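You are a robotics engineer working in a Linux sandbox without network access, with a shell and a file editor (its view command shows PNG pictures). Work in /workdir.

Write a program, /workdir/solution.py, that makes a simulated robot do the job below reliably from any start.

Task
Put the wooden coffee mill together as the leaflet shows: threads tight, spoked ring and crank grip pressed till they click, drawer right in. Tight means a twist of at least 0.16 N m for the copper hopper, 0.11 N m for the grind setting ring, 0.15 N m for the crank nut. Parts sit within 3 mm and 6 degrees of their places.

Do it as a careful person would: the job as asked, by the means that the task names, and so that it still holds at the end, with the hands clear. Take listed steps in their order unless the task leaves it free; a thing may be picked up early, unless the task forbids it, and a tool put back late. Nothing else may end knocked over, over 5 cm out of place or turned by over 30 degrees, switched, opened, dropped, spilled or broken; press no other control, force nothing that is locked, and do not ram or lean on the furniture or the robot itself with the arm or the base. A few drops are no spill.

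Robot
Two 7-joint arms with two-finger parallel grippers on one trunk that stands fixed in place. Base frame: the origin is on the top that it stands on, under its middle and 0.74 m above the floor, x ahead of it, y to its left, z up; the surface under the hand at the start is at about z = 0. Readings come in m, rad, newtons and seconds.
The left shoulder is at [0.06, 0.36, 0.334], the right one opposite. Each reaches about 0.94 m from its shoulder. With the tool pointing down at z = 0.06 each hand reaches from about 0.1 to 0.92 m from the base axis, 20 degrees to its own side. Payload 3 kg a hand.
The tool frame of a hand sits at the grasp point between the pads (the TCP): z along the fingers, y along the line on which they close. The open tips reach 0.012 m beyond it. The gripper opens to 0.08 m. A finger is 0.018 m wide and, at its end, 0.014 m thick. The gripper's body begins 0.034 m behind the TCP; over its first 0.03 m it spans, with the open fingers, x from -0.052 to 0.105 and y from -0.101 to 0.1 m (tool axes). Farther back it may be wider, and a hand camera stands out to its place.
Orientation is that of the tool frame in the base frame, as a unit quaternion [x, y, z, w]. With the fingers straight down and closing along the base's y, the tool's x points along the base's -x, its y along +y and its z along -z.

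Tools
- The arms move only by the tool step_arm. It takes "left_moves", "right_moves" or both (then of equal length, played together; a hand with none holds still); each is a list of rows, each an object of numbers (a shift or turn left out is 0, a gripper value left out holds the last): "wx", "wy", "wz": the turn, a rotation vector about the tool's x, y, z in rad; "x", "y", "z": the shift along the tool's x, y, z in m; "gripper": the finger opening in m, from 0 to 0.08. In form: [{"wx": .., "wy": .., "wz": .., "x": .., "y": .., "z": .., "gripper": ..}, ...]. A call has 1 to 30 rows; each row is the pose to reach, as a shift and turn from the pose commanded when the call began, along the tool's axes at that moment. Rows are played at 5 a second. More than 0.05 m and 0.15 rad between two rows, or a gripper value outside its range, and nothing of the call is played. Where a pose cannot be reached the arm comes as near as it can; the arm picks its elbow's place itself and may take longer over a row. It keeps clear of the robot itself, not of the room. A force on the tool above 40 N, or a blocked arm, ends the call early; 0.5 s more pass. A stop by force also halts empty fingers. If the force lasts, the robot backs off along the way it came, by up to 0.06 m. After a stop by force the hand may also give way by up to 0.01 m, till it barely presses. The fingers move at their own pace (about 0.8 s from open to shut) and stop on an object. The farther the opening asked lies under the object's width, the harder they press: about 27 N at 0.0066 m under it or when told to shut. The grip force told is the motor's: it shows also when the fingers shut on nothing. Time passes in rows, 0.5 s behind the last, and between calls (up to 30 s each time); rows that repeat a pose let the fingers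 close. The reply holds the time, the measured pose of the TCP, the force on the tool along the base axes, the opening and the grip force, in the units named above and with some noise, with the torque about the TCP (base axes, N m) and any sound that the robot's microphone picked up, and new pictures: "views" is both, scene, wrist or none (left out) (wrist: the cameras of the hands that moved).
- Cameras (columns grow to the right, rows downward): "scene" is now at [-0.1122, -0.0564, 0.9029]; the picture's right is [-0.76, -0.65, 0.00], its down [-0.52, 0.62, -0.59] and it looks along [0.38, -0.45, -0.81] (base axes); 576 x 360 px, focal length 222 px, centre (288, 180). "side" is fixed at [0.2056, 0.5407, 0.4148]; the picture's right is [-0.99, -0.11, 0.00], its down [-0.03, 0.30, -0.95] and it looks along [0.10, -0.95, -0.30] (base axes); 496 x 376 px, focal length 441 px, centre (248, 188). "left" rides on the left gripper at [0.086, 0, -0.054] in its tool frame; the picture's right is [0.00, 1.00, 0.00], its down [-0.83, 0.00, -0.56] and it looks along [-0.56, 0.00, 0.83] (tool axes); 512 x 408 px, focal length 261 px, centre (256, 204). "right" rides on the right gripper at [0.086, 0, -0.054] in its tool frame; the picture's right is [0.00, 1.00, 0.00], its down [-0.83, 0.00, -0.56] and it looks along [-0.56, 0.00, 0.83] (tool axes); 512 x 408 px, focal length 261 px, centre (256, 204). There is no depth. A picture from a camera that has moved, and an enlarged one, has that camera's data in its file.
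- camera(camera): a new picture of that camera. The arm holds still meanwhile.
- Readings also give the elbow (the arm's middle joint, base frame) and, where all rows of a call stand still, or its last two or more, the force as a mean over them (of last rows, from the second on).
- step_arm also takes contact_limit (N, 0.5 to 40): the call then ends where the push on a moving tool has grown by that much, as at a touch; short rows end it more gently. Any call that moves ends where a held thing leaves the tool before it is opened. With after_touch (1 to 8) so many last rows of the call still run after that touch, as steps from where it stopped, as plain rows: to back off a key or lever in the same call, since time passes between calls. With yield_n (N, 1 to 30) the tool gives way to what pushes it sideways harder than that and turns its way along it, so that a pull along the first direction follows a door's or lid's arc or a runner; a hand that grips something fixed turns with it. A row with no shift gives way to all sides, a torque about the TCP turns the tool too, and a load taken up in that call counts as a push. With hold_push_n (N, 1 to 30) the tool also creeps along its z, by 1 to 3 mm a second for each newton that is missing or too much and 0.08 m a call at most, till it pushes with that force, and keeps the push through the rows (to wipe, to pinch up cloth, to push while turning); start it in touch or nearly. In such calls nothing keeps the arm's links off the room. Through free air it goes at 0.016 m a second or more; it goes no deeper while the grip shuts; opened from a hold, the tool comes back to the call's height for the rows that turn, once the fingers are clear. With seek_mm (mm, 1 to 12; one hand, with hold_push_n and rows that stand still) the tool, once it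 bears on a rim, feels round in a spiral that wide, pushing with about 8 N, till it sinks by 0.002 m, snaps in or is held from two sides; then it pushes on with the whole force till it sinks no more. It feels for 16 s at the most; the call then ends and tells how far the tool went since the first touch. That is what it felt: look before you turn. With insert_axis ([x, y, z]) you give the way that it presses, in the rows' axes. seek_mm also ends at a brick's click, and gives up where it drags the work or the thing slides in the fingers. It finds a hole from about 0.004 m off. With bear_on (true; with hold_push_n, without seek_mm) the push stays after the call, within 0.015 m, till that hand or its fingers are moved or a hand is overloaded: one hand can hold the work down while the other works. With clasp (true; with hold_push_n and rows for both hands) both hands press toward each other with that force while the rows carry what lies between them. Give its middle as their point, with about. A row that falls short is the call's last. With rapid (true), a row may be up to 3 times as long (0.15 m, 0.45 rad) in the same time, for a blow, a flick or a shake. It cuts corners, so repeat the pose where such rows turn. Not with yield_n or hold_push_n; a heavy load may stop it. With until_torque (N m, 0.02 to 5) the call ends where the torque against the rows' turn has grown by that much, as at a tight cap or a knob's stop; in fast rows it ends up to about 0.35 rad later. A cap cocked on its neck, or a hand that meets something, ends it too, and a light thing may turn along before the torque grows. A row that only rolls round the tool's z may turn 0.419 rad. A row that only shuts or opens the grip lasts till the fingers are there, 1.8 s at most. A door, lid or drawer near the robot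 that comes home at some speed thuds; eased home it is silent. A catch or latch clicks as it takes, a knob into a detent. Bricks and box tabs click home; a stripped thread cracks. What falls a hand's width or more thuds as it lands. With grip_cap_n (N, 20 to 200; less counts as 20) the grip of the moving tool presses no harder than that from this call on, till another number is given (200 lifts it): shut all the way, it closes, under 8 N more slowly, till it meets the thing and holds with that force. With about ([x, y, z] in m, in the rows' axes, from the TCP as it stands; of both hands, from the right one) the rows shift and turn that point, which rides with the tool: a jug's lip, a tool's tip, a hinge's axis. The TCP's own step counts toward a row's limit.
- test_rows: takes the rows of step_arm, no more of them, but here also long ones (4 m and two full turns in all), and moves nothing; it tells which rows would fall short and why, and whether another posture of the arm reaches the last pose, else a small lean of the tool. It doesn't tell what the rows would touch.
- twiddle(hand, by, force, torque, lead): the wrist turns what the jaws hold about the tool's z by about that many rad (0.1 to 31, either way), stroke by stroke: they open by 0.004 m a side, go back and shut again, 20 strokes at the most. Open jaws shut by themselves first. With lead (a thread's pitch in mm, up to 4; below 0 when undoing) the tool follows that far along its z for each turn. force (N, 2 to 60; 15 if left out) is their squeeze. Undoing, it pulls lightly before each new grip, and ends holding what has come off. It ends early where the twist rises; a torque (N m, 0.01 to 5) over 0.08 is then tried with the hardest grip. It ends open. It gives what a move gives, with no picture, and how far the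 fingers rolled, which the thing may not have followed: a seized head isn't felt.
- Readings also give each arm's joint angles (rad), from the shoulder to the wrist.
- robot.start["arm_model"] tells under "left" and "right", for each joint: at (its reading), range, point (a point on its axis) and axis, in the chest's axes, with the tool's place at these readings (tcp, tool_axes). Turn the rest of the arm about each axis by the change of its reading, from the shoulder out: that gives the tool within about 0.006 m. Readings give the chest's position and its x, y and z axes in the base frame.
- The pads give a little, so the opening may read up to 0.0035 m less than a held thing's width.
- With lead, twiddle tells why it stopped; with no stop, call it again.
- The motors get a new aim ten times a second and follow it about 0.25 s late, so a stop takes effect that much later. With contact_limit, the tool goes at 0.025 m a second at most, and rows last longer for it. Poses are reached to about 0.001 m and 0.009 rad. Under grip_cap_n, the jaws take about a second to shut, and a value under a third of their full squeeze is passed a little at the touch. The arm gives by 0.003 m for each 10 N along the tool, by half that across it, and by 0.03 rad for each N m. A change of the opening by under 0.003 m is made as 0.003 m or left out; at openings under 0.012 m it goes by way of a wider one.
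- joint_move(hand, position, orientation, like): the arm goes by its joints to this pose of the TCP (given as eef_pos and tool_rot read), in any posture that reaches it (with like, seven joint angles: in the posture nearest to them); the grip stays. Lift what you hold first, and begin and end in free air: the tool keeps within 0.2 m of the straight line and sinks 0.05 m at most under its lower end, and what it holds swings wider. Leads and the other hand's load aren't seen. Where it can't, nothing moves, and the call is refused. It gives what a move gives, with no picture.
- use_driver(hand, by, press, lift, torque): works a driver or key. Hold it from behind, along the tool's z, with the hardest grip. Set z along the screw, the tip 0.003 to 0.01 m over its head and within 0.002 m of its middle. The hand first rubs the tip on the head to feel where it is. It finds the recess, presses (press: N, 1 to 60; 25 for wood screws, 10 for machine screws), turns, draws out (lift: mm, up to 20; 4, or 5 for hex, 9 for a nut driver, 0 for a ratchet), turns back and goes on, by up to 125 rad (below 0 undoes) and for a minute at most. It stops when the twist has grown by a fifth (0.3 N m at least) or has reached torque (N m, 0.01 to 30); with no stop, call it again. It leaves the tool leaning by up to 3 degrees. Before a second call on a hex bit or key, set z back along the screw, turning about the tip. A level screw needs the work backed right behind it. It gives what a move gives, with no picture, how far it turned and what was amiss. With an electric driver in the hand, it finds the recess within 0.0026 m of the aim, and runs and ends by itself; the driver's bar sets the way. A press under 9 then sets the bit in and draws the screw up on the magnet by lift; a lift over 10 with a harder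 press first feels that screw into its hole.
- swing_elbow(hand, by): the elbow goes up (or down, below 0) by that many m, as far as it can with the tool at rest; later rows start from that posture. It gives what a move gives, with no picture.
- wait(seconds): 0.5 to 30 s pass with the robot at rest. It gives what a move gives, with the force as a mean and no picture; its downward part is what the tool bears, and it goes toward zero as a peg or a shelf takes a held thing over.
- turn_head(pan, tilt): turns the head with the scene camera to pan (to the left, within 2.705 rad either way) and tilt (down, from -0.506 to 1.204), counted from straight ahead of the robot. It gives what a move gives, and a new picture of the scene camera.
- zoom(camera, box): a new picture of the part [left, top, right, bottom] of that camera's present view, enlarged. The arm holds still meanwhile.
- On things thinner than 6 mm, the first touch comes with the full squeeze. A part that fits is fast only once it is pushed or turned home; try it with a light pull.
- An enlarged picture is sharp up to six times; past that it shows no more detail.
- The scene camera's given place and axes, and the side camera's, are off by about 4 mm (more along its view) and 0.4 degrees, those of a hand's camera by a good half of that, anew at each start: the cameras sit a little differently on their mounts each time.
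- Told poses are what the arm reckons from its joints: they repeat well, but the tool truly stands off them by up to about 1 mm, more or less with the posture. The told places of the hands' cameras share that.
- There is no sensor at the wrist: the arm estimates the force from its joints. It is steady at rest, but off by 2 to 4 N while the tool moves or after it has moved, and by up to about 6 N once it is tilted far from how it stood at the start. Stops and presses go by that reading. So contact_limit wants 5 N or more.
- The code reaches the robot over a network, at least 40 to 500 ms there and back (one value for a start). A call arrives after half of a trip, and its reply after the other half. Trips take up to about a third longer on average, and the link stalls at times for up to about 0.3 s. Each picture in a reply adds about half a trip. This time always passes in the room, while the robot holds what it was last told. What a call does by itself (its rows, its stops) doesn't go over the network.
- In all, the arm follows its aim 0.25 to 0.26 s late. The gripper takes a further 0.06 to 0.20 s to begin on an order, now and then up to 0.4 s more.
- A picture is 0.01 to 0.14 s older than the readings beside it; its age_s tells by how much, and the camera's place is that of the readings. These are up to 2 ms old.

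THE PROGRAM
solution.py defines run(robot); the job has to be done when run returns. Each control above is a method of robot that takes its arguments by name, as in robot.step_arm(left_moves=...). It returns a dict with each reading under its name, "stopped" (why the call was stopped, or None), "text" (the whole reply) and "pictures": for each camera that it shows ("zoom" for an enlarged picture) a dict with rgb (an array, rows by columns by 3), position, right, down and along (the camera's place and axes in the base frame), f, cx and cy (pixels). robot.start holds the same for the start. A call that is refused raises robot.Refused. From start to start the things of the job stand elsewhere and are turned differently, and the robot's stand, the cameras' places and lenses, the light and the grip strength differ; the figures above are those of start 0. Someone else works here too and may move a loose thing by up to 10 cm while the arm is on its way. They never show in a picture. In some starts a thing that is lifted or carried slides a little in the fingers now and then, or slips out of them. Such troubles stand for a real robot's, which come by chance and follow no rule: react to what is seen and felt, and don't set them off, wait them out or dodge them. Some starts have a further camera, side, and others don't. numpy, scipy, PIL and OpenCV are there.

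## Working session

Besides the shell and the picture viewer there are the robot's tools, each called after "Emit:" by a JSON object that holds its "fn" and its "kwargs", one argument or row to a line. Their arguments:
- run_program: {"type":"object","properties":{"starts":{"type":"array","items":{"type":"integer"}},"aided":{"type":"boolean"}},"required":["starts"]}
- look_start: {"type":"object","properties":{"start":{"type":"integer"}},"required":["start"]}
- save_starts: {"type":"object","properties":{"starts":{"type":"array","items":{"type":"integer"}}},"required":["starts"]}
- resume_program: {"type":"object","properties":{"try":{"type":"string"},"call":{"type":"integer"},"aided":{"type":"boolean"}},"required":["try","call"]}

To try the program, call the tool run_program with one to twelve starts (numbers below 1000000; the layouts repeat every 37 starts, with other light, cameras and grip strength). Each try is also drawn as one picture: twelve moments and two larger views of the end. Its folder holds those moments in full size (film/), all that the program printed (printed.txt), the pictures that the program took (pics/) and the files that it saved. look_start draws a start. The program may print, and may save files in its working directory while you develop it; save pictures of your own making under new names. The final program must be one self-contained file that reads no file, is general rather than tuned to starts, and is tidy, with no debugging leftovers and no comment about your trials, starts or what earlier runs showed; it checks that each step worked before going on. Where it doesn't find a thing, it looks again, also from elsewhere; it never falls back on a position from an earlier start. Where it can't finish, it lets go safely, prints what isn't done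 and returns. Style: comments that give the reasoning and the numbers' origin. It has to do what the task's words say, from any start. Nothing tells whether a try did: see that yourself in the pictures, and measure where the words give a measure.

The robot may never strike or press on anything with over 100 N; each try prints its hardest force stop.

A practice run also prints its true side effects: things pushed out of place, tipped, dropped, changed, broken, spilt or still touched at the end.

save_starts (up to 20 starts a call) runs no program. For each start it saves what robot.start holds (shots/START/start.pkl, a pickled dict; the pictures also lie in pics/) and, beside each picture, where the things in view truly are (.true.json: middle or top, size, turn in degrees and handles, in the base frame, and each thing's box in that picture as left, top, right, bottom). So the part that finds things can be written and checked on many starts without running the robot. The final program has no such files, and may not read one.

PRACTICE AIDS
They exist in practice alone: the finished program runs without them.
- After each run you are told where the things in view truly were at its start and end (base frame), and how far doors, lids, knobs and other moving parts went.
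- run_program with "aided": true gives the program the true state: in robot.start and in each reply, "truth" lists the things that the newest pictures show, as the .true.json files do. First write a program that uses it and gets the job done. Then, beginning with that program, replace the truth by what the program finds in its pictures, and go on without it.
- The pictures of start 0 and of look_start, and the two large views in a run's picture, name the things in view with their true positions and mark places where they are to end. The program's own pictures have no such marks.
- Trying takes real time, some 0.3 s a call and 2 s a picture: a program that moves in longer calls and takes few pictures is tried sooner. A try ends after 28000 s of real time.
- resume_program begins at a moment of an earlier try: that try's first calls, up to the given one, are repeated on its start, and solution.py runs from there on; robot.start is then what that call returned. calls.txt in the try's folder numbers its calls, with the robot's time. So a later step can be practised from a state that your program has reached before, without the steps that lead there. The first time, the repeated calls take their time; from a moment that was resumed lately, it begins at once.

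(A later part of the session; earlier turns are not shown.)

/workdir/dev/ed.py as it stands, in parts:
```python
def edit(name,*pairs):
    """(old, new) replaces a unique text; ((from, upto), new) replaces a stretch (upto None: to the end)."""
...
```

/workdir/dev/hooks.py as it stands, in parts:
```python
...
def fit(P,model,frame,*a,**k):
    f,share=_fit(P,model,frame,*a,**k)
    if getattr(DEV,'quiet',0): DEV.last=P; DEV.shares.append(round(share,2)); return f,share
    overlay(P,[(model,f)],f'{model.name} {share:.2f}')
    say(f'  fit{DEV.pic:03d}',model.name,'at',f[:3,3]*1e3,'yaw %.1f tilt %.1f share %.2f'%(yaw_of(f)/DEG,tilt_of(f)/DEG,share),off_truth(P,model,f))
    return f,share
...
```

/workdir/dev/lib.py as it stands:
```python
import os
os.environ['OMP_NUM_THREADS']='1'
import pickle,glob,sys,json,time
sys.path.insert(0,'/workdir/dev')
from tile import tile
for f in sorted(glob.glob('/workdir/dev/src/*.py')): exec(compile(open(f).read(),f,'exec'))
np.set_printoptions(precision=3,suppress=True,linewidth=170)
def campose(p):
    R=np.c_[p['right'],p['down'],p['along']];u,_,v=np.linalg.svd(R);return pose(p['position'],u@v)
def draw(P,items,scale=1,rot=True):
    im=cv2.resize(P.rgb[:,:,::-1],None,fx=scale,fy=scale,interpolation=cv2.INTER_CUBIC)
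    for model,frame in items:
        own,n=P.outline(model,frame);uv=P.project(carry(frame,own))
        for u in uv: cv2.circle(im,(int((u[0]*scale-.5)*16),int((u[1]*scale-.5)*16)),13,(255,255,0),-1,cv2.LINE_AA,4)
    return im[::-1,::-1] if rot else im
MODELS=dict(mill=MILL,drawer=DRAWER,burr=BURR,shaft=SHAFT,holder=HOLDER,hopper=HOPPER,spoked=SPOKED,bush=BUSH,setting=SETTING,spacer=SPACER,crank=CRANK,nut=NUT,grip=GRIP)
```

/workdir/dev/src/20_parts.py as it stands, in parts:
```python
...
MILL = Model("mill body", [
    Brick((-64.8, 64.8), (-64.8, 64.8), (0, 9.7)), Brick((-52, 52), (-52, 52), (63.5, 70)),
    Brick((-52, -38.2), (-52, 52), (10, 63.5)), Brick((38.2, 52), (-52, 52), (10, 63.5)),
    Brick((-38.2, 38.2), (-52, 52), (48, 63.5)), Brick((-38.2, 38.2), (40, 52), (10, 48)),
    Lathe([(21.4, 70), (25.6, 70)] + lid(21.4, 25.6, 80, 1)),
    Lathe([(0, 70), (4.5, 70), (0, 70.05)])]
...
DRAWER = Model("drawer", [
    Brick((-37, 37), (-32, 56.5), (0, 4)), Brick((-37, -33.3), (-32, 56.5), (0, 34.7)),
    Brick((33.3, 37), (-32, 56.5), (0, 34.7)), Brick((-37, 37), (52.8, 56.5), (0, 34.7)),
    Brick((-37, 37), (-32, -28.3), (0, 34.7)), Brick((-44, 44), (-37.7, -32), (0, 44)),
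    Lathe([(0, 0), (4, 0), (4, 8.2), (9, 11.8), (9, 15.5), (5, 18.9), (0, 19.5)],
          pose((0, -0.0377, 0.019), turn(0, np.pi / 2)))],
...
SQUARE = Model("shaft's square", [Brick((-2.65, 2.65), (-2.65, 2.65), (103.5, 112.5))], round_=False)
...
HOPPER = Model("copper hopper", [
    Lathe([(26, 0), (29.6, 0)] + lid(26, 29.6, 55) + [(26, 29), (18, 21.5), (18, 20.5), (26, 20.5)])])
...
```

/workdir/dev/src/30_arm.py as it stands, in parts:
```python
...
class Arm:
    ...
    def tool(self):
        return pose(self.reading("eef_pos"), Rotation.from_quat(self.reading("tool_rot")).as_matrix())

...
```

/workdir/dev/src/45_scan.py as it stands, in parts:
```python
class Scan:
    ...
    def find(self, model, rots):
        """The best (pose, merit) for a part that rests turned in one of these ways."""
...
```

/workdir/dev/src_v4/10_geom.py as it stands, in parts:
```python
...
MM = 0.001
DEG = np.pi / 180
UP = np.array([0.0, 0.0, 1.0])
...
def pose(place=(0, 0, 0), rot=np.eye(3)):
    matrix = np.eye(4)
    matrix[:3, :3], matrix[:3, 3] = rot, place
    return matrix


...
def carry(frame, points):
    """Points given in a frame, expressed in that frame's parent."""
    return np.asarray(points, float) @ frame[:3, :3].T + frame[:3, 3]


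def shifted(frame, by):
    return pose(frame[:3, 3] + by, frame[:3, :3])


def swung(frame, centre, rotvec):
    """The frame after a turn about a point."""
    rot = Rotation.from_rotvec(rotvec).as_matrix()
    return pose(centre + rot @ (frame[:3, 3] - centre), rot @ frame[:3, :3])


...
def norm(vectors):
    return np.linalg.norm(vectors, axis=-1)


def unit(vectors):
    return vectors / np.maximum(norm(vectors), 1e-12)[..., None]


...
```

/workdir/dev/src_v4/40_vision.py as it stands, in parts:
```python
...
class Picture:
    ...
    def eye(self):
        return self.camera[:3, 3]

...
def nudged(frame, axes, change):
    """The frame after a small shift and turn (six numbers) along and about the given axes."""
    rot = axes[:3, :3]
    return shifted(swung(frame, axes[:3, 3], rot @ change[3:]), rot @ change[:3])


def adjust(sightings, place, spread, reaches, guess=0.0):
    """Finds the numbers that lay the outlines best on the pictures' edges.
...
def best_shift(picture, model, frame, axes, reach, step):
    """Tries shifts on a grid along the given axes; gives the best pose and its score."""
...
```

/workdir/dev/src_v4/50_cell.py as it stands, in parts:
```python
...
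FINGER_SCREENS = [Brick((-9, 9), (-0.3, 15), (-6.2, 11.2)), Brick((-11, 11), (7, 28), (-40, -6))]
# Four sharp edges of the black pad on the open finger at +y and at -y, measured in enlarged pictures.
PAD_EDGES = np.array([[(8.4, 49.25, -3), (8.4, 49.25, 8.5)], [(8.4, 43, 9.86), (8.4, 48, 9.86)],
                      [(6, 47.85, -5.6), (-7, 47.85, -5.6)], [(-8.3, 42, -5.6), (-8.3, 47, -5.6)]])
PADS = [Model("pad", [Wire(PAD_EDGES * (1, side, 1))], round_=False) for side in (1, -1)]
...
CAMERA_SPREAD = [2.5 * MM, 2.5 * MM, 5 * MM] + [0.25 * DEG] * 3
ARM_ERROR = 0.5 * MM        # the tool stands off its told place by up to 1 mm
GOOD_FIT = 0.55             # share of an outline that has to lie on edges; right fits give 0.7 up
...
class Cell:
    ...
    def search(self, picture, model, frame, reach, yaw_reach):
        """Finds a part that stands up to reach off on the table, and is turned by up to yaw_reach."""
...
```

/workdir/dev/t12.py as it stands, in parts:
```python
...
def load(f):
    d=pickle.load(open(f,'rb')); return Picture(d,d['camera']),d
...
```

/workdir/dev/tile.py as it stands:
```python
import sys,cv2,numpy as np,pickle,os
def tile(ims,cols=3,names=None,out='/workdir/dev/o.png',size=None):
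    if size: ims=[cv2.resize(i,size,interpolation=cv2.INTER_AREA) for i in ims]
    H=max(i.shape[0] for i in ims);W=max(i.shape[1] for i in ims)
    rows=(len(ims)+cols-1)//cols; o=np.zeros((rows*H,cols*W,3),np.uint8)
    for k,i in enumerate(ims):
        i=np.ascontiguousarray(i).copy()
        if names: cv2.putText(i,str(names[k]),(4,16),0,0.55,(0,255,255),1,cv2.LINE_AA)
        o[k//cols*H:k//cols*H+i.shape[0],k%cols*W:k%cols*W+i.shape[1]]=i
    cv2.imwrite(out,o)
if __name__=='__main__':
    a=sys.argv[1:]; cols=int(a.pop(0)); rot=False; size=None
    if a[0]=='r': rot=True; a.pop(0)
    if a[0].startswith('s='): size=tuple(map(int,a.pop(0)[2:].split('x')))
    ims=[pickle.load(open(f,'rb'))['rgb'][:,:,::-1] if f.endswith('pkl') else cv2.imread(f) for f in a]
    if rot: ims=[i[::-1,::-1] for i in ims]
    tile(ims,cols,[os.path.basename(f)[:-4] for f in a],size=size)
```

View /workdir/dev/o.png

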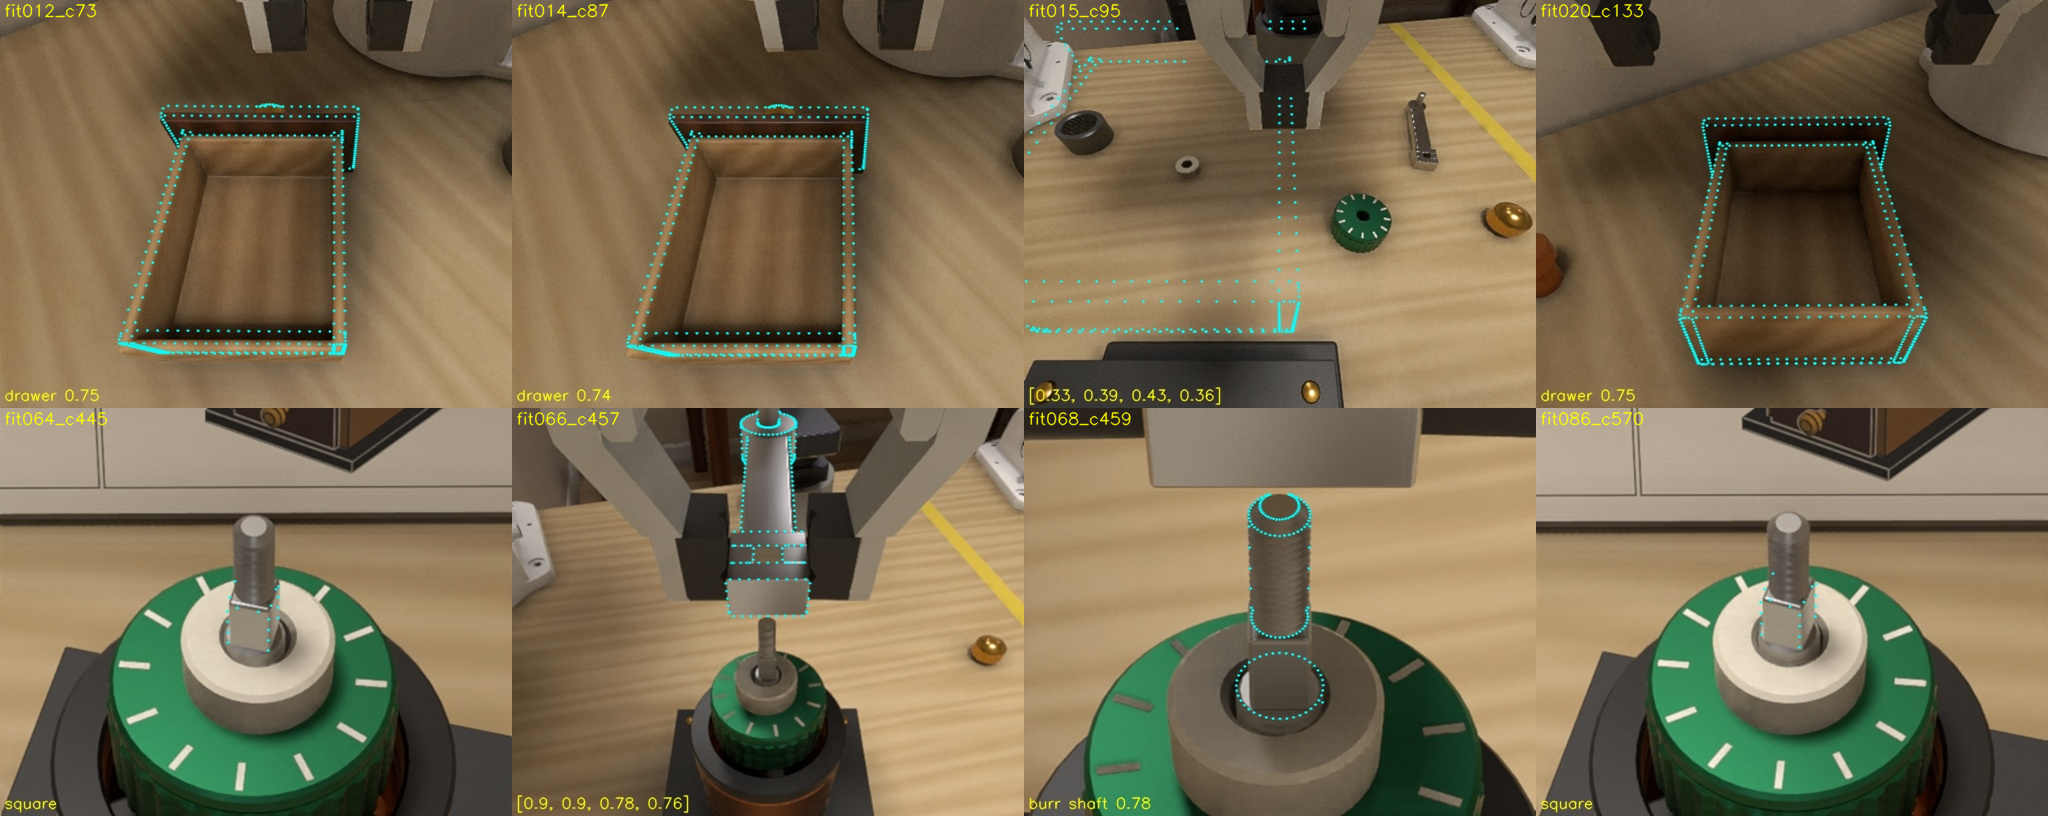

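```bash
cd /workdir; cat > dev/err.py <<'E'
import re,sys,glob,collections,numpy as np
for f in sorted(sum([glob.glob(f'runs/{r}_start*/printed.txt') for r in sys.argv[1:]],[])):
    d=collections.defaultdict(list); cal=[]
    for l in open(f):
        if 'calibrated' in l: cal.append(re.sub(r'\s+',' ',l.split('calibrated')[1].strip())[:60])
        m=re.search(r'fit\d+ (.*?) at \[(.*?)\] yaw.*share (\S+) ERR \[(.*?)\] along (\S+) side (\w)',l)
        if m and m[6] in 'lr' and float(m[3])>.6:
            p=np.array(m[2].split(),float); k='mill' if m[1]=='mill' else 'shaft' if m[1]=='burr shaft' and p[2]>50 else 'loose' if p[2]<3 else None
            e=np.array(m[4].split(),float)
            if k and abs(float(m[5]))<5: d[m[6],k].append((float(m[5]),p[2]-(58 if k=='shaft' else 0),np.sqrt(max(e@e-float(m[5])**2,0))))
    print(f.split('/')[1],' | '.join('%s %s n%d a%.1f±%.1f z%.1f c%.1f'%(*k,len(v),np.mean(v,0)[0],np.std(v,0)[0],*np.mean(v,0)[1:]) for k,v in sorted(d.items()) if k[1]!='shaft'))
    print('     ',cal)
E
python3 dev/err.py 039 040 041 042
```

```text
039_start3 
      []
040_start13 
      []
041_start13 
      []
042_start0 l loose n5 a0.7±0.3 z-0.2 c0.4 | l mill n9 a1.2±0.4 z-0.7 c0.4 | r loose n11 a-0.1±0.5 z-0.5 c0.3 | r mill n16 a0.4±0.4 z-0.7 c0.3
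      ['left [ 5.08 -0.38 0.97] [0.98 4.46 1.95] share 0.99', 'right [ 0.77 -1.21 1.46] [0.92 1.35 3.66] share 0.94']
042_start13 r loose n19 a0.3±0.8 z-0.4 c0.3 | r mill n36 a0.3±0.4 z-0.5 c0.4
      ['left [1.47 2.34 2.78] [-0.58 0.95 -2.28] share 1.00', 'right [-0.75 -0.22 2. ] [0.14 1.28 3.51] share 0.96']
042_start16 r mill n1 a0.3±0.0 z-0.7 c0.2
      ['left [0.3 1.69 2.06] [-0.12 -0.54 -2.5 ] share 0.95', 'right [-2.74 0.88 1.14] [-0.65 -2.27 -2.46] share 0.99']
042_start19 
      []
042_start20 l loose n3 a0.8±0.4 z-0.7 c0.2 | l mill n12 a1.0±0.4 z-0.8 c0.3 | r loose n11 a-0.2±0.6 z-0.3 c0.4 | r mill n12 a1.0±1.0 z-0.9 c0.3
      ['left [ 0.86 -0.24 0.7 ] [0.44 0.3 0.9 ] share 0.96', 'right [-0.44 -0.89 3.36] [ 1.39 -1.53 -0.37] share 0.94']
042_start22 l loose n6 a0.9±1.0 z-0.4 c0.3 | l mill n15 a1.0±0.6 z-0.8 c0.3 | r loose n7 a0.1±0.8 z-0.3 c0.4 | r mill n12 a0.0±0.6 z-0.8 c0.6
      ['left [0.04 0.11 0.34] [ 0.97 0.21 -0.67] share 0.98', 'right [0.95 0.82 2.31] [0.26 0.05 0.84] share 1.00']
042_start26 
      []
042_start30 l loose n8 a0.8±0.5 z-0.4 c0.4 | l mill n11 a1.3±0.4 z-0.8 c0.2 | r loose n9 a0.5±0.8 z-0.2 c0.4 | r mill n19 a1.2±1.0 z-0.7 c0.6
      ['left [ 2.91 -0.28 1.15] [ 0.66 -0.44 -1.9 ] share 0.96', 'right [ 1.05 0.31 -3.51] [ 0.09 -1.72 -2.93] share 0.99']
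042_start31 l loose n11 a0.9±0.7 z-0.4 c0.3 | l mill n12 a0.9±0.7 z-0.5 c0.6 | r loose n5 a0.1±0.3 z-0.1 c0.3 | r mill n17 a0.8±0.7 z-0.6 c0.4
      ['left [-0.32 2.24 5.3 ] [ 0.28 -0.23 -0.18] share 0.94', 'right [ 0.08 2.56 -2.7 ] [-0.35 0.61 -0.54] share 0.99']
042_start5 
      []
042_start7 l loose n11 a1.2±1.2 z-0.4 c0.2 | l mill n7 a0.9±0.5 z-0.5 c0.7 | r loose n10 a0.3±0.6 z-0.2 c0.2 | r mill n29 a1.0±0.5 z-0.8 c0.3
      ['left [ 0.91 0.85 -1.14] [-0.19 1.4 2.83] share 0.97', 'right [ 1.46 -0.13 5.86] [0.92 0.88 0.47] share 0.99']
042_start8 
      []
```

```bash
cd /workdir; cat dev/src/40_vision.py
```

```text
# --------------------------------------------------------------------------------------
# Seeing. There is no depth, so a part is placed by laying its shape's edges on the edges
# in the picture.
# --------------------------------------------------------------------------------------
class Picture:
    def __init__(self, shot, camera, fingers=(), tool=None):
        self.rgb = shot["rgb"]
        self.focal, self.centre = shot["f"], np.array([shot["cx"], shot["cy"]])
        self.camera = camera        # pose: x right, y down, z along the view
        self.fingers = list(fingers)
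        self.screens = list(fingers)    # (solid, pose) pairs known to stand in the view
        self.tool = tool
        self.size = np.array(self.rgb.shape[1::-1])
        self.blind = np.zeros(self.rgb.shape[:2], bool)     # where the robot is in the way
        # In logarithms an edge is as strong in shade as in light; the 30 tames dark grain.
        self.tone = np.log(self.rgb.astype(np.float32) + 30)
        self.blurs, self.slopes = {}, {}

    @property
    def eye(self):
        return self.camera[:3, 3]

    def project(self, points):
        local = (points - self.eye) @ self.camera[:3, :3]
        return self.centre + self.focal * local[..., :2] / np.maximum(local[..., 2:], 1e-3)

    def rays(self, pixels):
        local = np.concatenate([(pixels - self.centre) / self.focal, np.ones(pixels.shape[:-1] + (1,))], -1)
        return unit(local @ self.camera[:3, :3].T)

    def at(self, layer, pixels):
        """The values that a layer of the picture has at these pixels."""
        columns, rows = (pixels[..., k].clip(0, self.size[k] - 1).astype(int) for k in (0, 1))
        return layer.reshape(-1, *layer.shape[2:]).take(rows * self.size[0] + columns, 0)

    def motion(self, points, shifts):
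        """How the points' pixels move when the points move by small shifts."""
        return (self.project(points + shifts * 1e-5) - self.project(points)) * 1e5

    def shows(self, pixels, border=2):
        inside = abs(pixels - self.size / 2) < self.size / 2 - border
        return inside[..., 0] & inside[..., 1] & ~self.at(self.blind, pixels)

    def pixel_size(self, point):
        return (point - self.eye) @ self.camera[:3, 2] / self.focal

    def blurred(self, sigma):
        sigma = max(0.75, round(sigma * 2) / 2)
        if sigma not in self.blurs:
            self.blurs[sigma] = cv2.GaussianBlur(self.tone, (0, 0), sigma)
        return self.blurs[sigma]

    def slope(self, sigma):
        """Per pixel, the edge strength (0 to 1) times the cosine and sine of twice its direction."""
        sigma = max(0.75, round(sigma * 2) / 2)
        if sigma not in self.slopes:
            gx, gy = (cv2.Sobel(self.blurred(sigma), -1, k, 1 - k) * (sigma + 0.7) / 8 for k in (1, 0))
            pair = np.stack([(gx * gx - gy * gy).sum(2), 2 * (gx * gy).sum(2)], -1)
            power = norm(pair)[..., None]
            self.slopes[sigma] = pair / (power + FAINT_EDGE ** 2)
        return self.slopes[sigma]

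    def outline(self, model, frame, screens=()):
        """The visible edge points of a part (in its own frame) and their normals in the picture."""
        found = []
        for solid in model.solids:
            points, directions, outward = solid.edges(carry(inverse(frame @ solid.frame), self.eye))
            rot = solid.frame[:3, :3].T
            found.append((carry(solid.frame, points), directions @ rot, outward @ rot))
        own, directions, outward = (np.vstack(arrays) for arrays in zip(*found))
        points = carry(frame, own)
        keep = self.shows(self.project(points)) & (points[:, 2] > -0.002)
        solids = [(solid, frame) for solid in model.solids] + list(screens) + self.screens
        keep[keep] = ~hidden(self.eye, carry(frame, own + 0.0003 * outward)[keep], solids)
        heading = unit(self.motion(points[keep], unit(directions[keep]) @ frame[:3, :3].T))
        return own[keep], heading[:, ::-1] * (1, -1)

    def nearest_edges(self, pixels, normals, reach):
        """Along each normal: how far off the best edge lies (px), and its strength (0 to 1)."""
        sigma = reach / 5
        steps = np.linspace(-reach, reach, 21)
        where = (pixels[:, None] + steps[:, None] * normals[:, None] - 0.5).astype(np.float32)
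        strip = cv2.remap(self.blurred(sigma), where[..., 0], where[..., 1], cv2.INTER_CUBIC,
                          borderMode=cv2.BORDER_REPLICATE)
        slope = norm(np.gradient(strip, steps, axis=1)) * (max(sigma, 0.75) + 0.7)
        left, middle, right = slope[:, :-2], slope[:, 1:-1], slope[:, 2:]
        appeal = np.where((middle >= left) & (middle > right), np.sqrt(middle), 0)
        best = (appeal * np.exp(-1.5 * (steps[1:-1] / reach) ** 2)).argmax(1)
        rows = np.arange(len(best))
        left, middle, right, appeal = (a[rows, best] for a in (left, middle, right, appeal))
        vertex = np.clip((right - left) / (2 * (2 * middle - left - right) + 1e-9), -1, 1)
        strength = (appeal > 0) * middle ** 2 / (middle ** 2 + FAINT_EDGE ** 2)
        return steps[best + 1] + vertex * (steps[1] - steps[0]), strength

    def agreement(self, pixels, normals, sigma):
        """How well edges of the right direction run through these pixels (0 to 1 each)."""
        pair = self.at(self.slope(sigma), pixels)
        return np.maximum(pair[..., 0] * (normals[..., 0] ** 2 - normals[..., 1] ** 2)
                          + pair[..., 1] * 2 * normals[..., 0] * normals[..., 1], 0)


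FAINT_EDGE = 0.05       # an edge of this slope counts half: well above wood grain and noise
SIZE_ERROR = 0.12 * MM  # how well the models' radii are known
FEW_POINTS = 12         # with less of an outline in view, a part counts as hidden


def nudged(frame, axes, change):
    """The frame after a small shift and turn (six numbers) along and about the given axes."""
    rot = axes[:3, :3]
    return shifted(swung(frame, axes[:3, 3], rot @ change[3:]), rot @ change[:3])


def adjust(sightings, place, spread, reaches, guess=0.0):
    """Finds the numbers that lay the outlines best on the pictures' edges.

    sightings: (picture, model) pairs. place(numbers): the pose for each of them. spread: how
    far from zero each number is expected (0: it is fixed). reaches: how far an edge is
    looked for in each round. Gives the numbers and the share of the outlines that found an edge."""
    spread = np.asarray(spread, float)
    free, numbers = np.flatnonzero(spread), np.zeros(len(spread)) + guess
    for reach in reaches:
        outlines = [picture.outline(model, frame)
                    for (picture, model), frame in zip(sightings, place(numbers))]
        used = [k for k, (own, _) in enumerate(outlines) if len(own)]
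        if not used:
            return numbers, 0.0
        for _ in range(3):
            frames = place(numbers)
            moved = [place(numbers + 1e-5 * np.eye(len(spread))[k]) for k in free]
            rows, gaps, weights, close = [], [], [], []
            for k in used:
                picture, (own, normals) = sightings[k][0], outlines[k]
                pixels = picture.project(carry(frames[k], own))
                grain = picture.pixel_size(carry(frames[k], own.mean(0)))
                span = max(reach / grain, 2.5)
                gap, strength = picture.nearest_edges(pixels, normals, span)
                rows.append(np.array([((picture.project(carry(other[k], own)) - pixels) * normals).sum(1)
                                      for other in moved]).T * 1e5)
                gaps.append(gap)
                # Neighbouring points share their errors, so one counts as good to a quarter
                # of a millimetre or one pixel only.
                weights.append(strength / (1 + (gap / (0.4 * span)) ** 2) ** 2
                               / max(0.25 * MM / grain, 1) ** 2)
                close.append(strength * (abs(gap) < max(0.35 * MM / grain, 1.2)))
            rows, gaps, weights = np.vstack(rows), np.concatenate(gaps), np.concatenate(weights)
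            normal = rows.T @ (rows * weights[:, None]) + np.diag(spread[free] ** -2)
            numbers[free] += np.linalg.solve(normal, rows.T @ (weights * gaps)
                                             - numbers[free] / spread[free] ** 2)
    return numbers, float(np.concatenate(close).mean())


def best_shift(picture, model, frame, axes, reach, step):
    """Tries shifts on a grid along the given axes; gives the best pose and its score."""
    ticks = np.arange(-int(reach / step), int(reach / step) + 1) * step
    shifts = np.array(list(itertools.product(ticks, repeat=len(axes)))) @ axes
    own, normals = picture.outline(model, frame)
    if len(own) < FEW_POINTS:
        return frame, 0.0
    every = slice(None, None, 1 + len(own) // 250)
    points = carry(frame, own[every])
    pixels = picture.project(points + shifts[:, None])
    sigma = 0.45 * step / picture.pixel_size(points.mean(0))
    scores = (picture.agreement(pixels, normals[every], sigma) * picture.shows(pixels)).mean(1)
    return shifted(frame, shifts[scores.argmax()]), scores.max()


def best_turn(picture, model, frame, centre, yaws, reach, step):
    """The same for several turns about the upright through a centre, with shifts on the level."""
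    return max((best_shift(picture, model, swung(frame, centre, yaw * UP), np.eye(3)[:2], reach, step)
                for yaw in yaws), key=lambda found: found[1])


def fit(picture, model, frame, axes, spread, reach=2 * MM, start=None):
    """Moves a part along and about the axes till it fits the picture.

    frame is where it is expected and spread how sure that is; start is a better first guess.
    Gives the pose, and the share of its outline that lies on edges."""
    # A model a tenth of a millimetre too large looks like a part nearer to the camera. A
    # seventh number, a shift along the line of sight, takes that up and is then dropped.
    own = picture.outline(model, frame if start is None else start)[0]
    if len(own) < FEW_POINTS:
        return frame, 0.0
    sight = carry(frame, own.mean(0)) - picture.eye
    spread = np.r_[spread, SIZE_ERROR / norm(own.std(0))]
    guess = np.zeros(7)
    if start is not None:
        change = inverse(axes) @ start @ inverse(frame) @ axes
        guess[:6] = np.r_[change[:3, 3], rotvec_of(change[:3, :3])]
    numbers, share = adjust([(picture, model)], lambda n: [shifted(nudged(frame, axes, n[:6]), n[6] * sight)],
                            spread, reach * np.array([1, 0.5, 0.25]), guess)
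    return nudged(frame, axes, numbers[:6]), share
```

```bash
cd /workdir; cat > dev/land.py <<'E'
import re,sys,glob
for f in sorted(sum([glob.glob(f'runs/{r}_start*/printed.txt') for r in sys.argv[1:]],[])):
    out=[];looks=0;last=0;side=''
    for l in open(f):
        m=re.match(r'\[(\d+)\]',l); n=int(m[1]) if m else 0
        if '=====' in l: looks=0
        if 'in hand moved' in l: looks+=1; last=n
        m=re.search(r'mill at .* side (\w)',l)
        if m: side=m[1]
        m=re.search(r'landed (.*?) \[(.*)\]',l)
        if m: out.append('%s %s L%d c%d'%(m[1].split()[-1][:4] if 'ring' not in m[1].split()[-1] else m[1][:4],side,looks,n-last))
    if out: print(f.split('/')[1],'; '.join(out))
E
python3 dev/land.py 034 036 037 038 042
```

```text
034_start21 burr  L5 c8; shaf  L1 c4; hopp  L1 c5; spok  L1 c5; bush  L2 c13; grin  L3 c14; spac  L5 c8; cran  L2 c12; nut  L1 c4; grip  L2 c4
034_start3 burr  L2 c5; shaf  L2 c3; hopp  L1 c5; spok  L3 c9; bush  L1 c6; grin  L1 c5; spac  L1 c6
036_start3 burr  L4 c7; shaf  L1 c4; hopp  L1 c4; spok  L1 c8; bush  L3 c19; grin  L3 c17; spac  L1 c6; cran  L1 c8; nut  L1 c5; grip  L3 c7
037_start13 burr r L1 c4; shaf r L1 c4; hopp r L1 c4; spok r L1 c4; bush r L1 c7; grin r L1 c5; spac r L1 c6; cran r L2 c6
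037_start20 burr l L2 c4
037_start22 burr l L1 c4; shaf r L1 c4; hopp r L1 c4; spok r L1 c4; bush l L6 c12; grin l L4 c11; spac r L1 c6
037_start24 burr l L1 c4; shaf r L1 c3; hopp r L1 c5; spok r L1 c4; bush r L1 c7; grin l L17 c9; spac r L1 c6; cran l L13 c6; nut r L1 c4; grip r L2 c4
037_start8 burr l L13 c4; shaf r L1 c4; hopp r L2 c7; spok r L7 c4; bush r L1 c7
042_start0 burr r L1 c4; shaf r L1 c3; hopp r L1 c5; spok r L1 c3; bush r L1 c7; grin l L1 c5; spac r L1 c6; cran l L2 c6; nut r L1 c5; grip l L1 c4
042_start13 burr r L1 c4; shaf r L1 c4; hopp r L1 c5; spok r L1 c4; bush r L1 c7; grin r L1 c6; spac r L1 c5; cran r L1 c9; nut r L2 c4; grip r L3 c4
042_start20 burr r L2 c4; shaf l L1 c5; hopp r L1 c4; spok r L1 c4; bush r L1 c7; grin r L1 c5; spac r L1 c6; cran l L2 c12; nut r L1 c5
042_start22 burr l L2 c11; shaf r L1 c3; hopp l L1 c4; spok r L1 c4; bush l L1 c7; grin l L1 c5; spac r L1 c6; cran l L2 c8; nut r L1 c4; grip r L2 c4
042_start30 burr l L1 c4; shaf r L1 c4; hopp r L1 c4; spok r L1 c4; bush r L1 c7; grin l L1 c5; spac r L1 c6; cran r L1 c5; nut r L1 c4
042_start31 burr l L1 c5; shaf r L1 c4; hopp r L1 c4; spok l L1 c4; bush r L2 c7; grin l L1 c5; spac l L1 c6; cran r L2 c6; nut r L1 c5; grip r L2 c4
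042_start7 burr r L2 c4; shaf r L1 c4; hopp r L1 c4; spok l L1 c3; bush r L2 c8; grin r L1 c5; spac l L1 c6; cran r L7 c6; nut r L1 c5; grip r L2 c4
```

```bash
cd /workdir; cat > dev/landz.py <<'E'
import re,sys,glob,collections,numpy as np
S={'ring burr':70,'burr shaft':58,'bronze bush':124.8,'crank spacer':152,'crank':161,'copper hopper':74.5,'spoked ring':121.6,'grind setting ring':136.5,'crank nut':176.5,'crank grip':173}
d=collections.defaultdict(list)
for f in sorted(sum([glob.glob(f'runs/{r}_start*/printed.txt') for r in sys.argv[1:]],[])):
    for l in open(f):
        m=re.search(r'mill at \[(.*?)\].* side (\w)',l)
        if m: z=float(m[1].split()[2]); side=m[2]
        m=re.search(r'landed (.*?) \[(.*)\]',l)
        if m: d[m[1]].append((float(m[2].split()[2])-S[m[1]],z,side))
for k,v in d.items(): print('%-20s'%k,'rel %.2f abs %.2f'%(np.mean([a for a,b,_ in v]),np.mean([a+b for a,b,_ in v])),' '.join('%s%.1f/%.1f'%(s,a,a+b) for a,b,s in v))
E
python3 dev/landz.py 042; cat dev/off.py; python3 -c "
import pickle;d=pickle.load(open('runs/042_start7/fit063.pkl','rb'));print(d.keys(),d['items'][0][0],d['f'])"; grep -h -m1 'width' runs/042_start7/pics/000*.json | head -2; ls runs/042_start7/pics | head -20 | tr '\n' ' '
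```

```text
ring burr            rel 0.25 abs -0.48 r0.2/-0.5 r0.1/-0.4 r0.4/-0.5 l0.1/-0.7 l0.3/-0.7 l0.3/-0.1 r0.4/-0.6
burr shaft           rel 0.77 abs 0.03 r1.0/0.0 r0.8/0.1 l0.3/-0.1 r0.9/0.0 r1.0/0.2 r0.5/-0.2 r0.9/0.1
copper hopper        rel 0.01 abs -0.84 r-0.2/-1.5 r-0.8/-0.8 r0.7/-0.1 l0.2/-1.0 r-0.2/-1.2 r0.0/-0.7 r0.4/-0.6
spoked ring          rel -0.16 abs -0.95 r-0.9/-1.5 r-0.1/-1.0 r0.2/-0.9 r-0.7/-1.2 r0.9/0.1 l-0.1/-0.9 l-0.4/-1.3
bronze bush          rel 0.79 abs 0.06 r0.5/-0.0 r1.0/0.4 r0.7/-0.1 l0.6/0.1 r0.5/-0.3 r1.0/0.2 r1.2/0.2
grind setting ring   rel 0.34 abs -0.29 l0.1/-0.5 r0.2/-0.3 r0.5/-0.4 l0.3/-0.3 l0.2/-0.6 l0.7/0.2 r0.4/-0.2
crank spacer         rel 0.39 abs -0.43 r0.2/-0.8 r0.4/-0.6 r0.4/-0.6 r0.7/-0.4 r0.8/-0.4 l-0.0/-0.2 l0.3/-0.1
crank                rel 0.84 abs -0.01 l0.3/-0.3 r0.4/-0.4 l1.1/0.3 l1.0/0.0 r1.1/-0.2 r1.2/0.4 r0.7/-0.0
crank nut            rel 0.12 abs -0.67 r-0.1/-0.9 r0.1/-0.7 r0.4/-0.9 r-0.0/-0.5 r0.4/-0.8 r0.1/-0.4 r-0.1/-0.6
crank grip           rel -1.31 abs -1.76 l-1.6/-1.7 r-1.5/-1.8 r-1.3/-1.7 r-1.6/-1.9 r-0.6/-1.6
# offline harness: a Cell from a start's truth with a kinematic stand-in for the robot
from lib import *
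exec(compile(open('/workdir/dev/hooks.py').read(),'hooks','exec'))
LINES={0:-.033,2:-.033,11:-.033,29:-.033,5:-.133,13:-.133,6:.117,9:.117,10:.117,23:.117,35:.117,12:.067,17:.067,18:.067,20:.067,32:.067,33:.067}
class Mock:
    class Refused(Exception): pass
    def __init__(s,n):
        s.start=pickle.load(open(f'/workdir/shots/{n}/start.pkl','rb'))
        s.start['truth']=[t for cam in('left','right','side','scene') if os.path.exists(f'/workdir/shots/{n}/pics/000_{cam}.true.json') for t in json.load(open(f'/workdir/shots/{n}/pics/000_{cam}.true.json'))['things']]
        s.state={k:v for k,v in s.start.items() if k.startswith(('left_','right_'))}; s.state.update(stopped=None,text='',pictures={}); s.calls=0; s.worst=1
    def arm(s,side): return getattr(s.cell,side)
    def put(s,side,q):
        t=s.arm(side).tool_at(q); s.state.update({side+'_joint angles':list(q),side+'_eef_pos':list(t[:3,3]),side+'_tool_rot':list(Rotation.from_matrix(t[:3,:3]).as_quat())})
    def joint_move(s,hand,position,orientation,like): s.put(hand,np.array(like)); return dict(s.state)
    def wait(s,seconds): return dict(s.state)
    def step_arm(s,**kw):
        for side in('left','right'):
            rows=kw.get(side+'_moves')
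            if not rows: continue
            a=s.arm(side); assert len(rows)<=30
            tools=[a.command@pose([r.get(k,0) for k in 'xyz'],Rotation.from_rotvec([r.get('w'+k,0) for k in 'xyz']).as_matrix()) for r in rows]
            fine=[t for p,q in zip([a.command]+tools,tools) for t in between(p,q,.012,.06)]
            way,good=a.follow(a.joints,fine)
            gap=a.link_gap(way[:,0],s.cell.blocks(),a.other.joints,a.width).min()
            if not good[0] or gap<.004: say('!!! MOCK bad line',side,good[0],'gap %.3f'%gap,tools[-1][:3,3],traceback.extract_stack(limit=7)[0].name,traceback.extract_stack(limit=6)[0].name,traceback.extract_stack(limit=5)[0].name)
            s.put(side,way[-1,0])
            for r in rows:
                if 'gripper' in r: s.state[side+'_width']=r['gripper'] if r['gripper']>0 else getattr(a,'mock_width',0)
        return dict(s.state)
EXTRA={8:{BUSH:(.385,-.239,0,0)}}
def cell_of(n,seed=0):
    DEV.truth.clear(); DEV.__dict__.pop('filter',None); r=Mock(n); c=Cell(r); r.cell=c; j=Job(c); note_truth(r.start)
    rng=np.random.default_rng(seed+n)
    fx,fy=getattr(DEV,'filter',(.44,LINES.get(n,.167)+.083))[:2]; tape=fy-.083
    for m,t in DEV.truth.items():
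        if m=='leaflet': continue
        th=c.things[m]; th.frame=true_frame(m,t)
        if m is not SHAFT: th.frame[2,3]=0
        if t['tilt']>30 and m.round: th.frame=upright(*t['centre'][:2],0,(t['yaw']+rng.choice((-90,90)))*DEG)@m.resting(m.on_side)
    if n==8: c.things[BUSH].frame=upright(.385,-.239)
    if n==13: c.things[HOLDER].frame=upright(*c.things[SHAFT].frame[:2,3],0,-np.pi/2)
    if n==30: c.things[NUT].frame=upright(.2,-.1)
    t=DEV.truth.get('leaflet') or dict(centre=(.622,-.396),yaw=-90)
    if t['centre'][1]>tape: t=dict(centre=(.622,tape-.27),yaw=-90)
    j.furnish(tape,[upright(t['centre'][0]-.094,t['centre'][1],0,(t['yaw']+90)*DEG),upright(fx+.09,tape+.268)])
    for a in c.arms: r.put(a.side,REST); a.command=a.tool
    c.reply=dict(r.state); 
    for a in c.arms: a.command=a.tool
    return c,j
dict_keys(['rgb', 'f', 'cx', 'cy', 'camera', 'tool', 'items', 'fingers']) mill 552.3
000_left.json 000_left.png 000_right.json 000_right.png 000_scene.json 000_scene.png 000_side.json 000_side.png 005_scene.json 005_scene.png 006_zoom.json 006_zoom.png 008_zoom.json 008_zoom.png 009_zoom.json 009_zoom.png 010_zoom.json 010_zoom.png 011_zoom.json 011_zoom.png 
```

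```bash
cd /workdir; cat dev/lib.py | head -30; cat > dev/t15.py <<'E'
from lib import *
import glob,collections
def load(f):
    d=pickle.load(open(f,'rb'))
    P=Picture(dict(rgb=d['rgb'],f=d['f'],cx=d['cx'],cy=d['cy']),d['camera'],[(s,fr) for s,fr in zip([FINGER_SCREENS[0]]*2+[FINGER_SCREENS[1]]*2,d['fingers'])],d['tool'])
    return P,d
if __name__=='__main__':
  for run in sorted(glob.glob('/workdir/runs/042_start*')):
    if not os.path.exists(run+'/printed.txt'): continue
    log=open(run+'/printed.txt').read(); res=collections.defaultdict(list)
    for m in re.finditer(r'fit(\d+) (mill|drawer|copper hopper) at .*share (\S+) ERR \[(.*?)\] along (\S+) side ([lr])',log):
        P,d=load(f'{run}/fit{m[1]}.pkl'); fr=d['items'][0][1]; model={'mill':MILL,'drawer':DRAWER,'copper hopper':HOPPER}[m[2]]
        if float(m[3])<.75 or fr[2,3]>.01: continue
        n,share=adjust([(P,model)],lambda n:[nudged(fr,fr,n)],[5*MM,5*MM,5*MM,0,0,.02*(not model.round)],(1.5*MM,.7*MM,.4*MM))
        f=nudged(fr,fr,n); mid=carry(f,model.middle); s=mid-P.eye
        k=f[2,3]/s[2]   # excess share of distance
        back=mid-k*s; e=np.array(m[4].split(),float)+(back-carry(fr,model.middle))[:2]*1e3
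        res[m[6],m[2][:4]].append((k*norm(s)*1e3,norm(s)*1e3,e@unit(P.camera[:2,2]),share))
    for k,v in sorted(res.items()): v=np.array(v); print(run[-7:],k,len(v),'excess %.1f±%.1f mm at %.0f; along with z=0: %.1f±%.1f share %.2f'%(v[:,0].mean(),v[:,0].std(),v[:,1].mean(),v[:,2].mean(),v[:,2].std(),v[:,3].mean()))
E
cd dev; python3 t15.py
```

```text
import os
os.environ['OMP_NUM_THREADS']='1'
import pickle,glob,sys,json,time
sys.path.insert(0,'/workdir/dev')
from tile import tile
for f in sorted(glob.glob('/workdir/dev/src/*.py')): exec(compile(open(f).read(),f,'exec'))
np.set_printoptions(precision=3,suppress=True,linewidth=170)
def campose(p):
    R=np.c_[p['right'],p['down'],p['along']];u,_,v=np.linalg.svd(R);return pose(p['position'],u@v)
def draw(P,items,scale=1,rot=True):
    im=cv2.resize(P.rgb[:,:,::-1],None,fx=scale,fy=scale,interpolation=cv2.INTER_CUBIC)
    for model,frame in items:
        own,n=P.outline(model,frame);uv=P.project(carry(frame,own))
        for u in uv: cv2.circle(im,(int((u[0]*scale-.5)*16),int((u[1]*scale-.5)*16)),13,(255,255,0),-1,cv2.LINE_AA,4)
    return im[::-1,::-1] if rot else im
MODELS=dict(mill=MILL,drawer=DRAWER,burr=BURR,shaft=SHAFT,holder=HOLDER,hopper=HOPPER,spoked=SPOKED,bush=BUSH,setting=SETTING,spacer=SPACER,crank=CRANK,nut=NUT,grip=GRIP)
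_start0 ('l', 'draw') 1 excess 1.2±0.0 mm at 166; along with z=0: 0.7±0.0 share 0.81
_start0 ('l', 'mill') 9 excess 1.6±0.3 mm at 240; along with z=0: 0.7±0.3 share 0.81
_start0 ('r', 'copp') 3 excess 2.1±0.1 mm at 199; along with z=0: -0.4±0.2 share 0.90
_start0 ('r', 'draw') 3 excess 1.9±0.8 mm at 198; along with z=0: 0.2±0.2 share 0.87
_start0 ('r', 'mill') 16 excess 1.9±0.6 mm at 279; along with z=0: 0.0±0.3 share 0.80
start13 ('r', 'copp') 1 excess 1.8±0.0 mm at 199; along with z=0: -0.3±0.0 share 0.90
start13 ('r', 'draw') 5 excess -0.7±5.4 mm at 177; along with z=0: 1.9±3.2 share 0.81
start13 ('r', 'mill') 36 excess 1.5±0.7 mm at 273; along with z=0: 0.0±0.4 share 0.80
start16 ('r', 'mill') 1 excess 1.2±0.0 mm at 220; along with z=0: -0.2±0.0 share 0.90
start20 ('l', 'draw') 1 excess 1.2±0.0 mm at 166; along with z=0: 0.3±0.0 share 0.79
start20 ('l', 'mill') 12 excess 1.5±0.3 mm at 218; along with z=0: 0.4±0.4 share 0.87
start20 ('r', 'copp') 1 excess 2.8±0.0 mm at 199; along with z=0: -0.9±0.0 share 0.83
start20 ('r', 'draw') 2 excess 1.5±0.0 mm at 196; along with z=0: -0.6±0.4 share 0.82
start20 ('r', 'mill') 12 excess 2.0±0.5 mm at 274; along with z=0: 0.7±0.8 share 0.73
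start22 ('l', 'copp') 1 excess 1.6±0.0 mm at 199; along with z=0: -0.4±0.0 share 0.86
start22 ('l', 'draw') 2 excess -3.6±6.3 mm at 192; along with z=0: 3.9±2.6 share 0.73
start22 ('l', 'mill') 15 excess 1.5±0.4 mm at 245; along with z=0: 0.6±0.5 share 0.80
start22 ('r', 'copp') 2 excess 2.0±0.1 mm at 198; along with z=0: 0.1±0.0 share 0.90
start22 ('r', 'mill') 12 excess 1.9±0.4 mm at 269; along with z=0: -0.4±0.5 share 0.81
start30 ('l', 'draw') 3 excess 1.8±0.5 mm at 163; along with z=0: 0.4±0.3 share 0.84
start30 ('l', 'mill') 10 excess 1.6±0.3 mm at 237; along with z=0: 1.0±0.2 share 0.83
start30 ('r', 'copp') 4 excess 1.9±0.3 mm at 203; along with z=0: -0.1±0.6 share 0.82
start30 ('r', 'draw') 1 excess -8.7±0.0 mm at 216; along with z=0: 6.0±0.0 share 0.60
start30 ('r', 'mill') 19 excess 2.1±0.4 mm at 262; along with z=0: 0.8±0.8 share 0.80
start31 ('l', 'draw') 3 excess 1.4±0.3 mm at 163; along with z=0: 1.1±0.5 share 0.82
start31 ('l', 'mill') 12 excess 1.2±0.6 mm at 247; along with z=0: 0.7±0.6 share 0.81
start31 ('r', 'copp') 1 excess 1.7±0.0 mm at 202; along with z=0: -0.2±0.0 share 0.87
start31 ('r', 'draw') 1 excess -9.5±0.0 mm at 216; along with z=0: 6.3±0.0 share 0.60
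start31 ('r', 'mill') 17 excess 1.7±0.4 mm at 273; along with z=0: 0.5±0.7 share 0.78
_start7 ('l', 'draw') 4 excess 1.6±0.4 mm at 163; along with z=0: 1.2±0.9 share 0.79
_start7 ('l', 'mill') 7 excess 0.9±1.1 mm at 239; along with z=0: 0.7±0.4 share 0.83
_start7 ('r', 'copp') 1 excess 2.9±0.0 mm at 195; along with z=0: -0.8±0.0 share 0.88
_start7 ('r', 'draw') 1 excess -9.0±0.0 mm at 216; along with z=0: 5.4±0.0 share 0.59
_start7 ('r', 'mill') 29 excess 1.9±0.3 mm at 265; along with z=0: 0.6±0.4 share 0.77
```

```bash
cd /workdir; cp -r dev/src dev/src_v5; python3 - <<'E'
import sys; sys.path.insert(0,'dev'); from ed import edit
edit('50_cell.py',
("""PAD_EDGES = np.array([[(8.4, 49.25, -3), (8.4, 49.25, 8.5)], [(8.4, 43, 9.86), (8.4, 48, 9.86)],
                      [(6, 47.85, -5.6), (-7, 47.85, -5.6)], [(-8.3, 42, -5.6), (-8.3, 47, -5.6)]])""",
"""PAD_EDGES = np.array([[(8.5, 50.1, -3), (8.5, 50.1, 8.6)], [(8.5, 43.8, 10.04), (8.5, 48.8, 10.04)],
                      [(6, 48.7, -5.7), (-7, 48.7, -5.7)], [(-8.5, 42.8, -5.7), (-8.5, 47.8, -5.7)]])"""),
("ARM_ERROR = 0.5 * MM        # the tool stands off its told place by up to 1 mm","ARM_ERROR = 0.3 * MM        # how far the tool's told height is off, as measured by touch"))
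E
cat > dev/t16.py <<'E'
from t15 import *
def fixed(f):
    P,d=load(f); v=P.tool[:3,:3]@unit(np.array([2-86,0,54.])); P.camera=shifted(P.camera,-1.75*MM*v); return P,d
if __name__=='__main__':
  for run in sorted(glob.glob('/workdir/runs/042_start*')):
    if not os.path.exists(run+'/printed.txt'): continue
    log=open(run+'/printed.txt').read(); out=[]
    for m in re.finditer(r'fit(\d+) (drawer) at .*share (\S+) ERR \[(.*?)\] along (\S+) side ([lr])',log):
        P,d=fixed(f'{run}/fit{m[1]}.pkl'); fr=d['items'][0][1]
        if fr[2,3]>.005: continue
        true=shifted(fr,-np.r_[np.array(m[4].split(),float)*MM,fr[2,3]]); v=unit(P.camera[:2,2]); r=[]
        for k in range(4):
            st=shifted(true,np.r_[np.random.default_rng(k).normal(0,3*MM,2),0])
            f,s=Cell.search(None,P,DRAWER,st,.015,12*DEG); r.append('%.1f/%.2f'%((f-true)[:2,3]@v*1e3,s))
        out.append('%s:%s %s'%(m[1],m[5],' '.join(r)))
    print(run[-7:],' | '.join(out))
    # square seen in guide pictures
    sec=log[log.find('===== put_on crank t'):log.find('===== screw_on crank nut')]; out=[]
    for m in re.finditer(r'square (\S+) pic|fit(\d+) burr shaft at',sec):
        if m[1]: out.append('SQ'+m[1]); continue
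        P,d=fixed(f'{run}/fit{m[2]}.pkl'); fr=d['items'][0][1]; fr=pose(fr[:3,3])
        sc=[best_shift(P,SQUARE,swung(fr,fr[:3,3],a*DEG*UP),np.eye(3)[:2],1.2*MM,.2*MM)[1] for a in range(-45,45,3)]
        out.append('%d(%.2f,%.2f)'%(-45+3*np.argmax(sc),max(sc),np.median(sc)))
    print('      ',' '.join(out))
E
cd dev; python3 t16.py
```

```text
_start0 010:-0.1 0.4/0.89 0.4/0.88 0.4/0.86 0.4/0.88 | 012:-0.1 0.3/0.89 0.3/0.89 0.2/0.88 0.3/0.89 | 014:0.4 0.7/0.90 0.7/0.90 0.7/0.89 0.7/0.86 | 029:1.0 -0.7/0.82 -0.3/0.84 -0.7/0.84 -0.7/0.83
       SQ-11.5 SQ-11.5 -12(0.60,0.33)
start13 011:2.3 0.5/0.86 0.5/0.86 0.5/0.86 0.5/0.85 | 013:1.9 0.1/0.82 0.2/0.83 0.1/0.82 0.2/0.83 | 018:0.2 -0.9/0.89 -0.9/0.88 -0.9/0.89 -1.0/0.87 | 023:-0.1 -1.1/0.84 -1.3/0.85 -1.1/0.85 -1.2/0.84
       SQ23.7 30(0.70,0.38)
start16 
       
start19 
       
start20 014:-1.1 -0.6/0.81 -0.8/0.82 -0.6/0.80 -0.8/0.80 | 016:-0.4 0.1/0.87 -0.1/0.85 0.1/0.88 -0.0/0.86 | 020:0.6 -1.0/0.78 -1.5/0.81 -1.0/0.79 1.6/0.70
       SQ11.1 12(0.71,0.33) 12(0.63,0.32)
start22 012:2.8 0.9/0.80 0.9/0.81 0.9/0.81 0.9/0.81
       SQ-1.5 3(0.52,0.29) 3(0.57,0.30)
start26 
       
start30 013:1.5 -0.2/0.82 -0.4/0.81 -0.2/0.82 -0.4/0.82 | 015:0.4 -0.8/0.83 -1.0/0.84 -0.8/0.83 -0.9/0.83 | 023:0.7 -0.2/0.86 -0.3/0.86 -0.3/0.87 -0.3/0.86
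       SQ22.8 21(0.70,0.37)
start31 012:1.1 -0.3/0.85 -0.3/0.86 -0.3/0.85 -0.3/0.86 | 014:1.1 -0.3/0.83 -0.3/0.82 -0.3/0.83 -0.3/0.82 | 020:2.5 1.0/0.79 1.1/0.79 0.9/0.78 1.2/0.79
       SQ1.7 -3(0.62,0.29)
_start5 
       
_start7 012:3.1 -1.2/0.83 -1.2/0.83 -1.1/0.82 2.2/0.73 | 014:3.4 0.9/0.70 -1.2/0.81 -1.1/0.81 -1.2/0.82 | 020:1.5 0.0/0.74 0.0/0.74 -0.1/0.76 0.1/0.75 | 022:1.5 -0.2/0.81 -0.1/0.84 -0.2/0.80 -0.1/0.83 | 024:1.4 0.2/0.83 0.2/0.84 0.1/0.84 0.2/0.83
       SQ-14.0 -15(0.69,0.31) -15(0.64,0.29) -12(0.69,0.29) -9(0.68,0.33) -15(0.54,0.27) -12(0.57,0.36) SQ-22.8 -18(0.53,0.32)
_start8 
       
```

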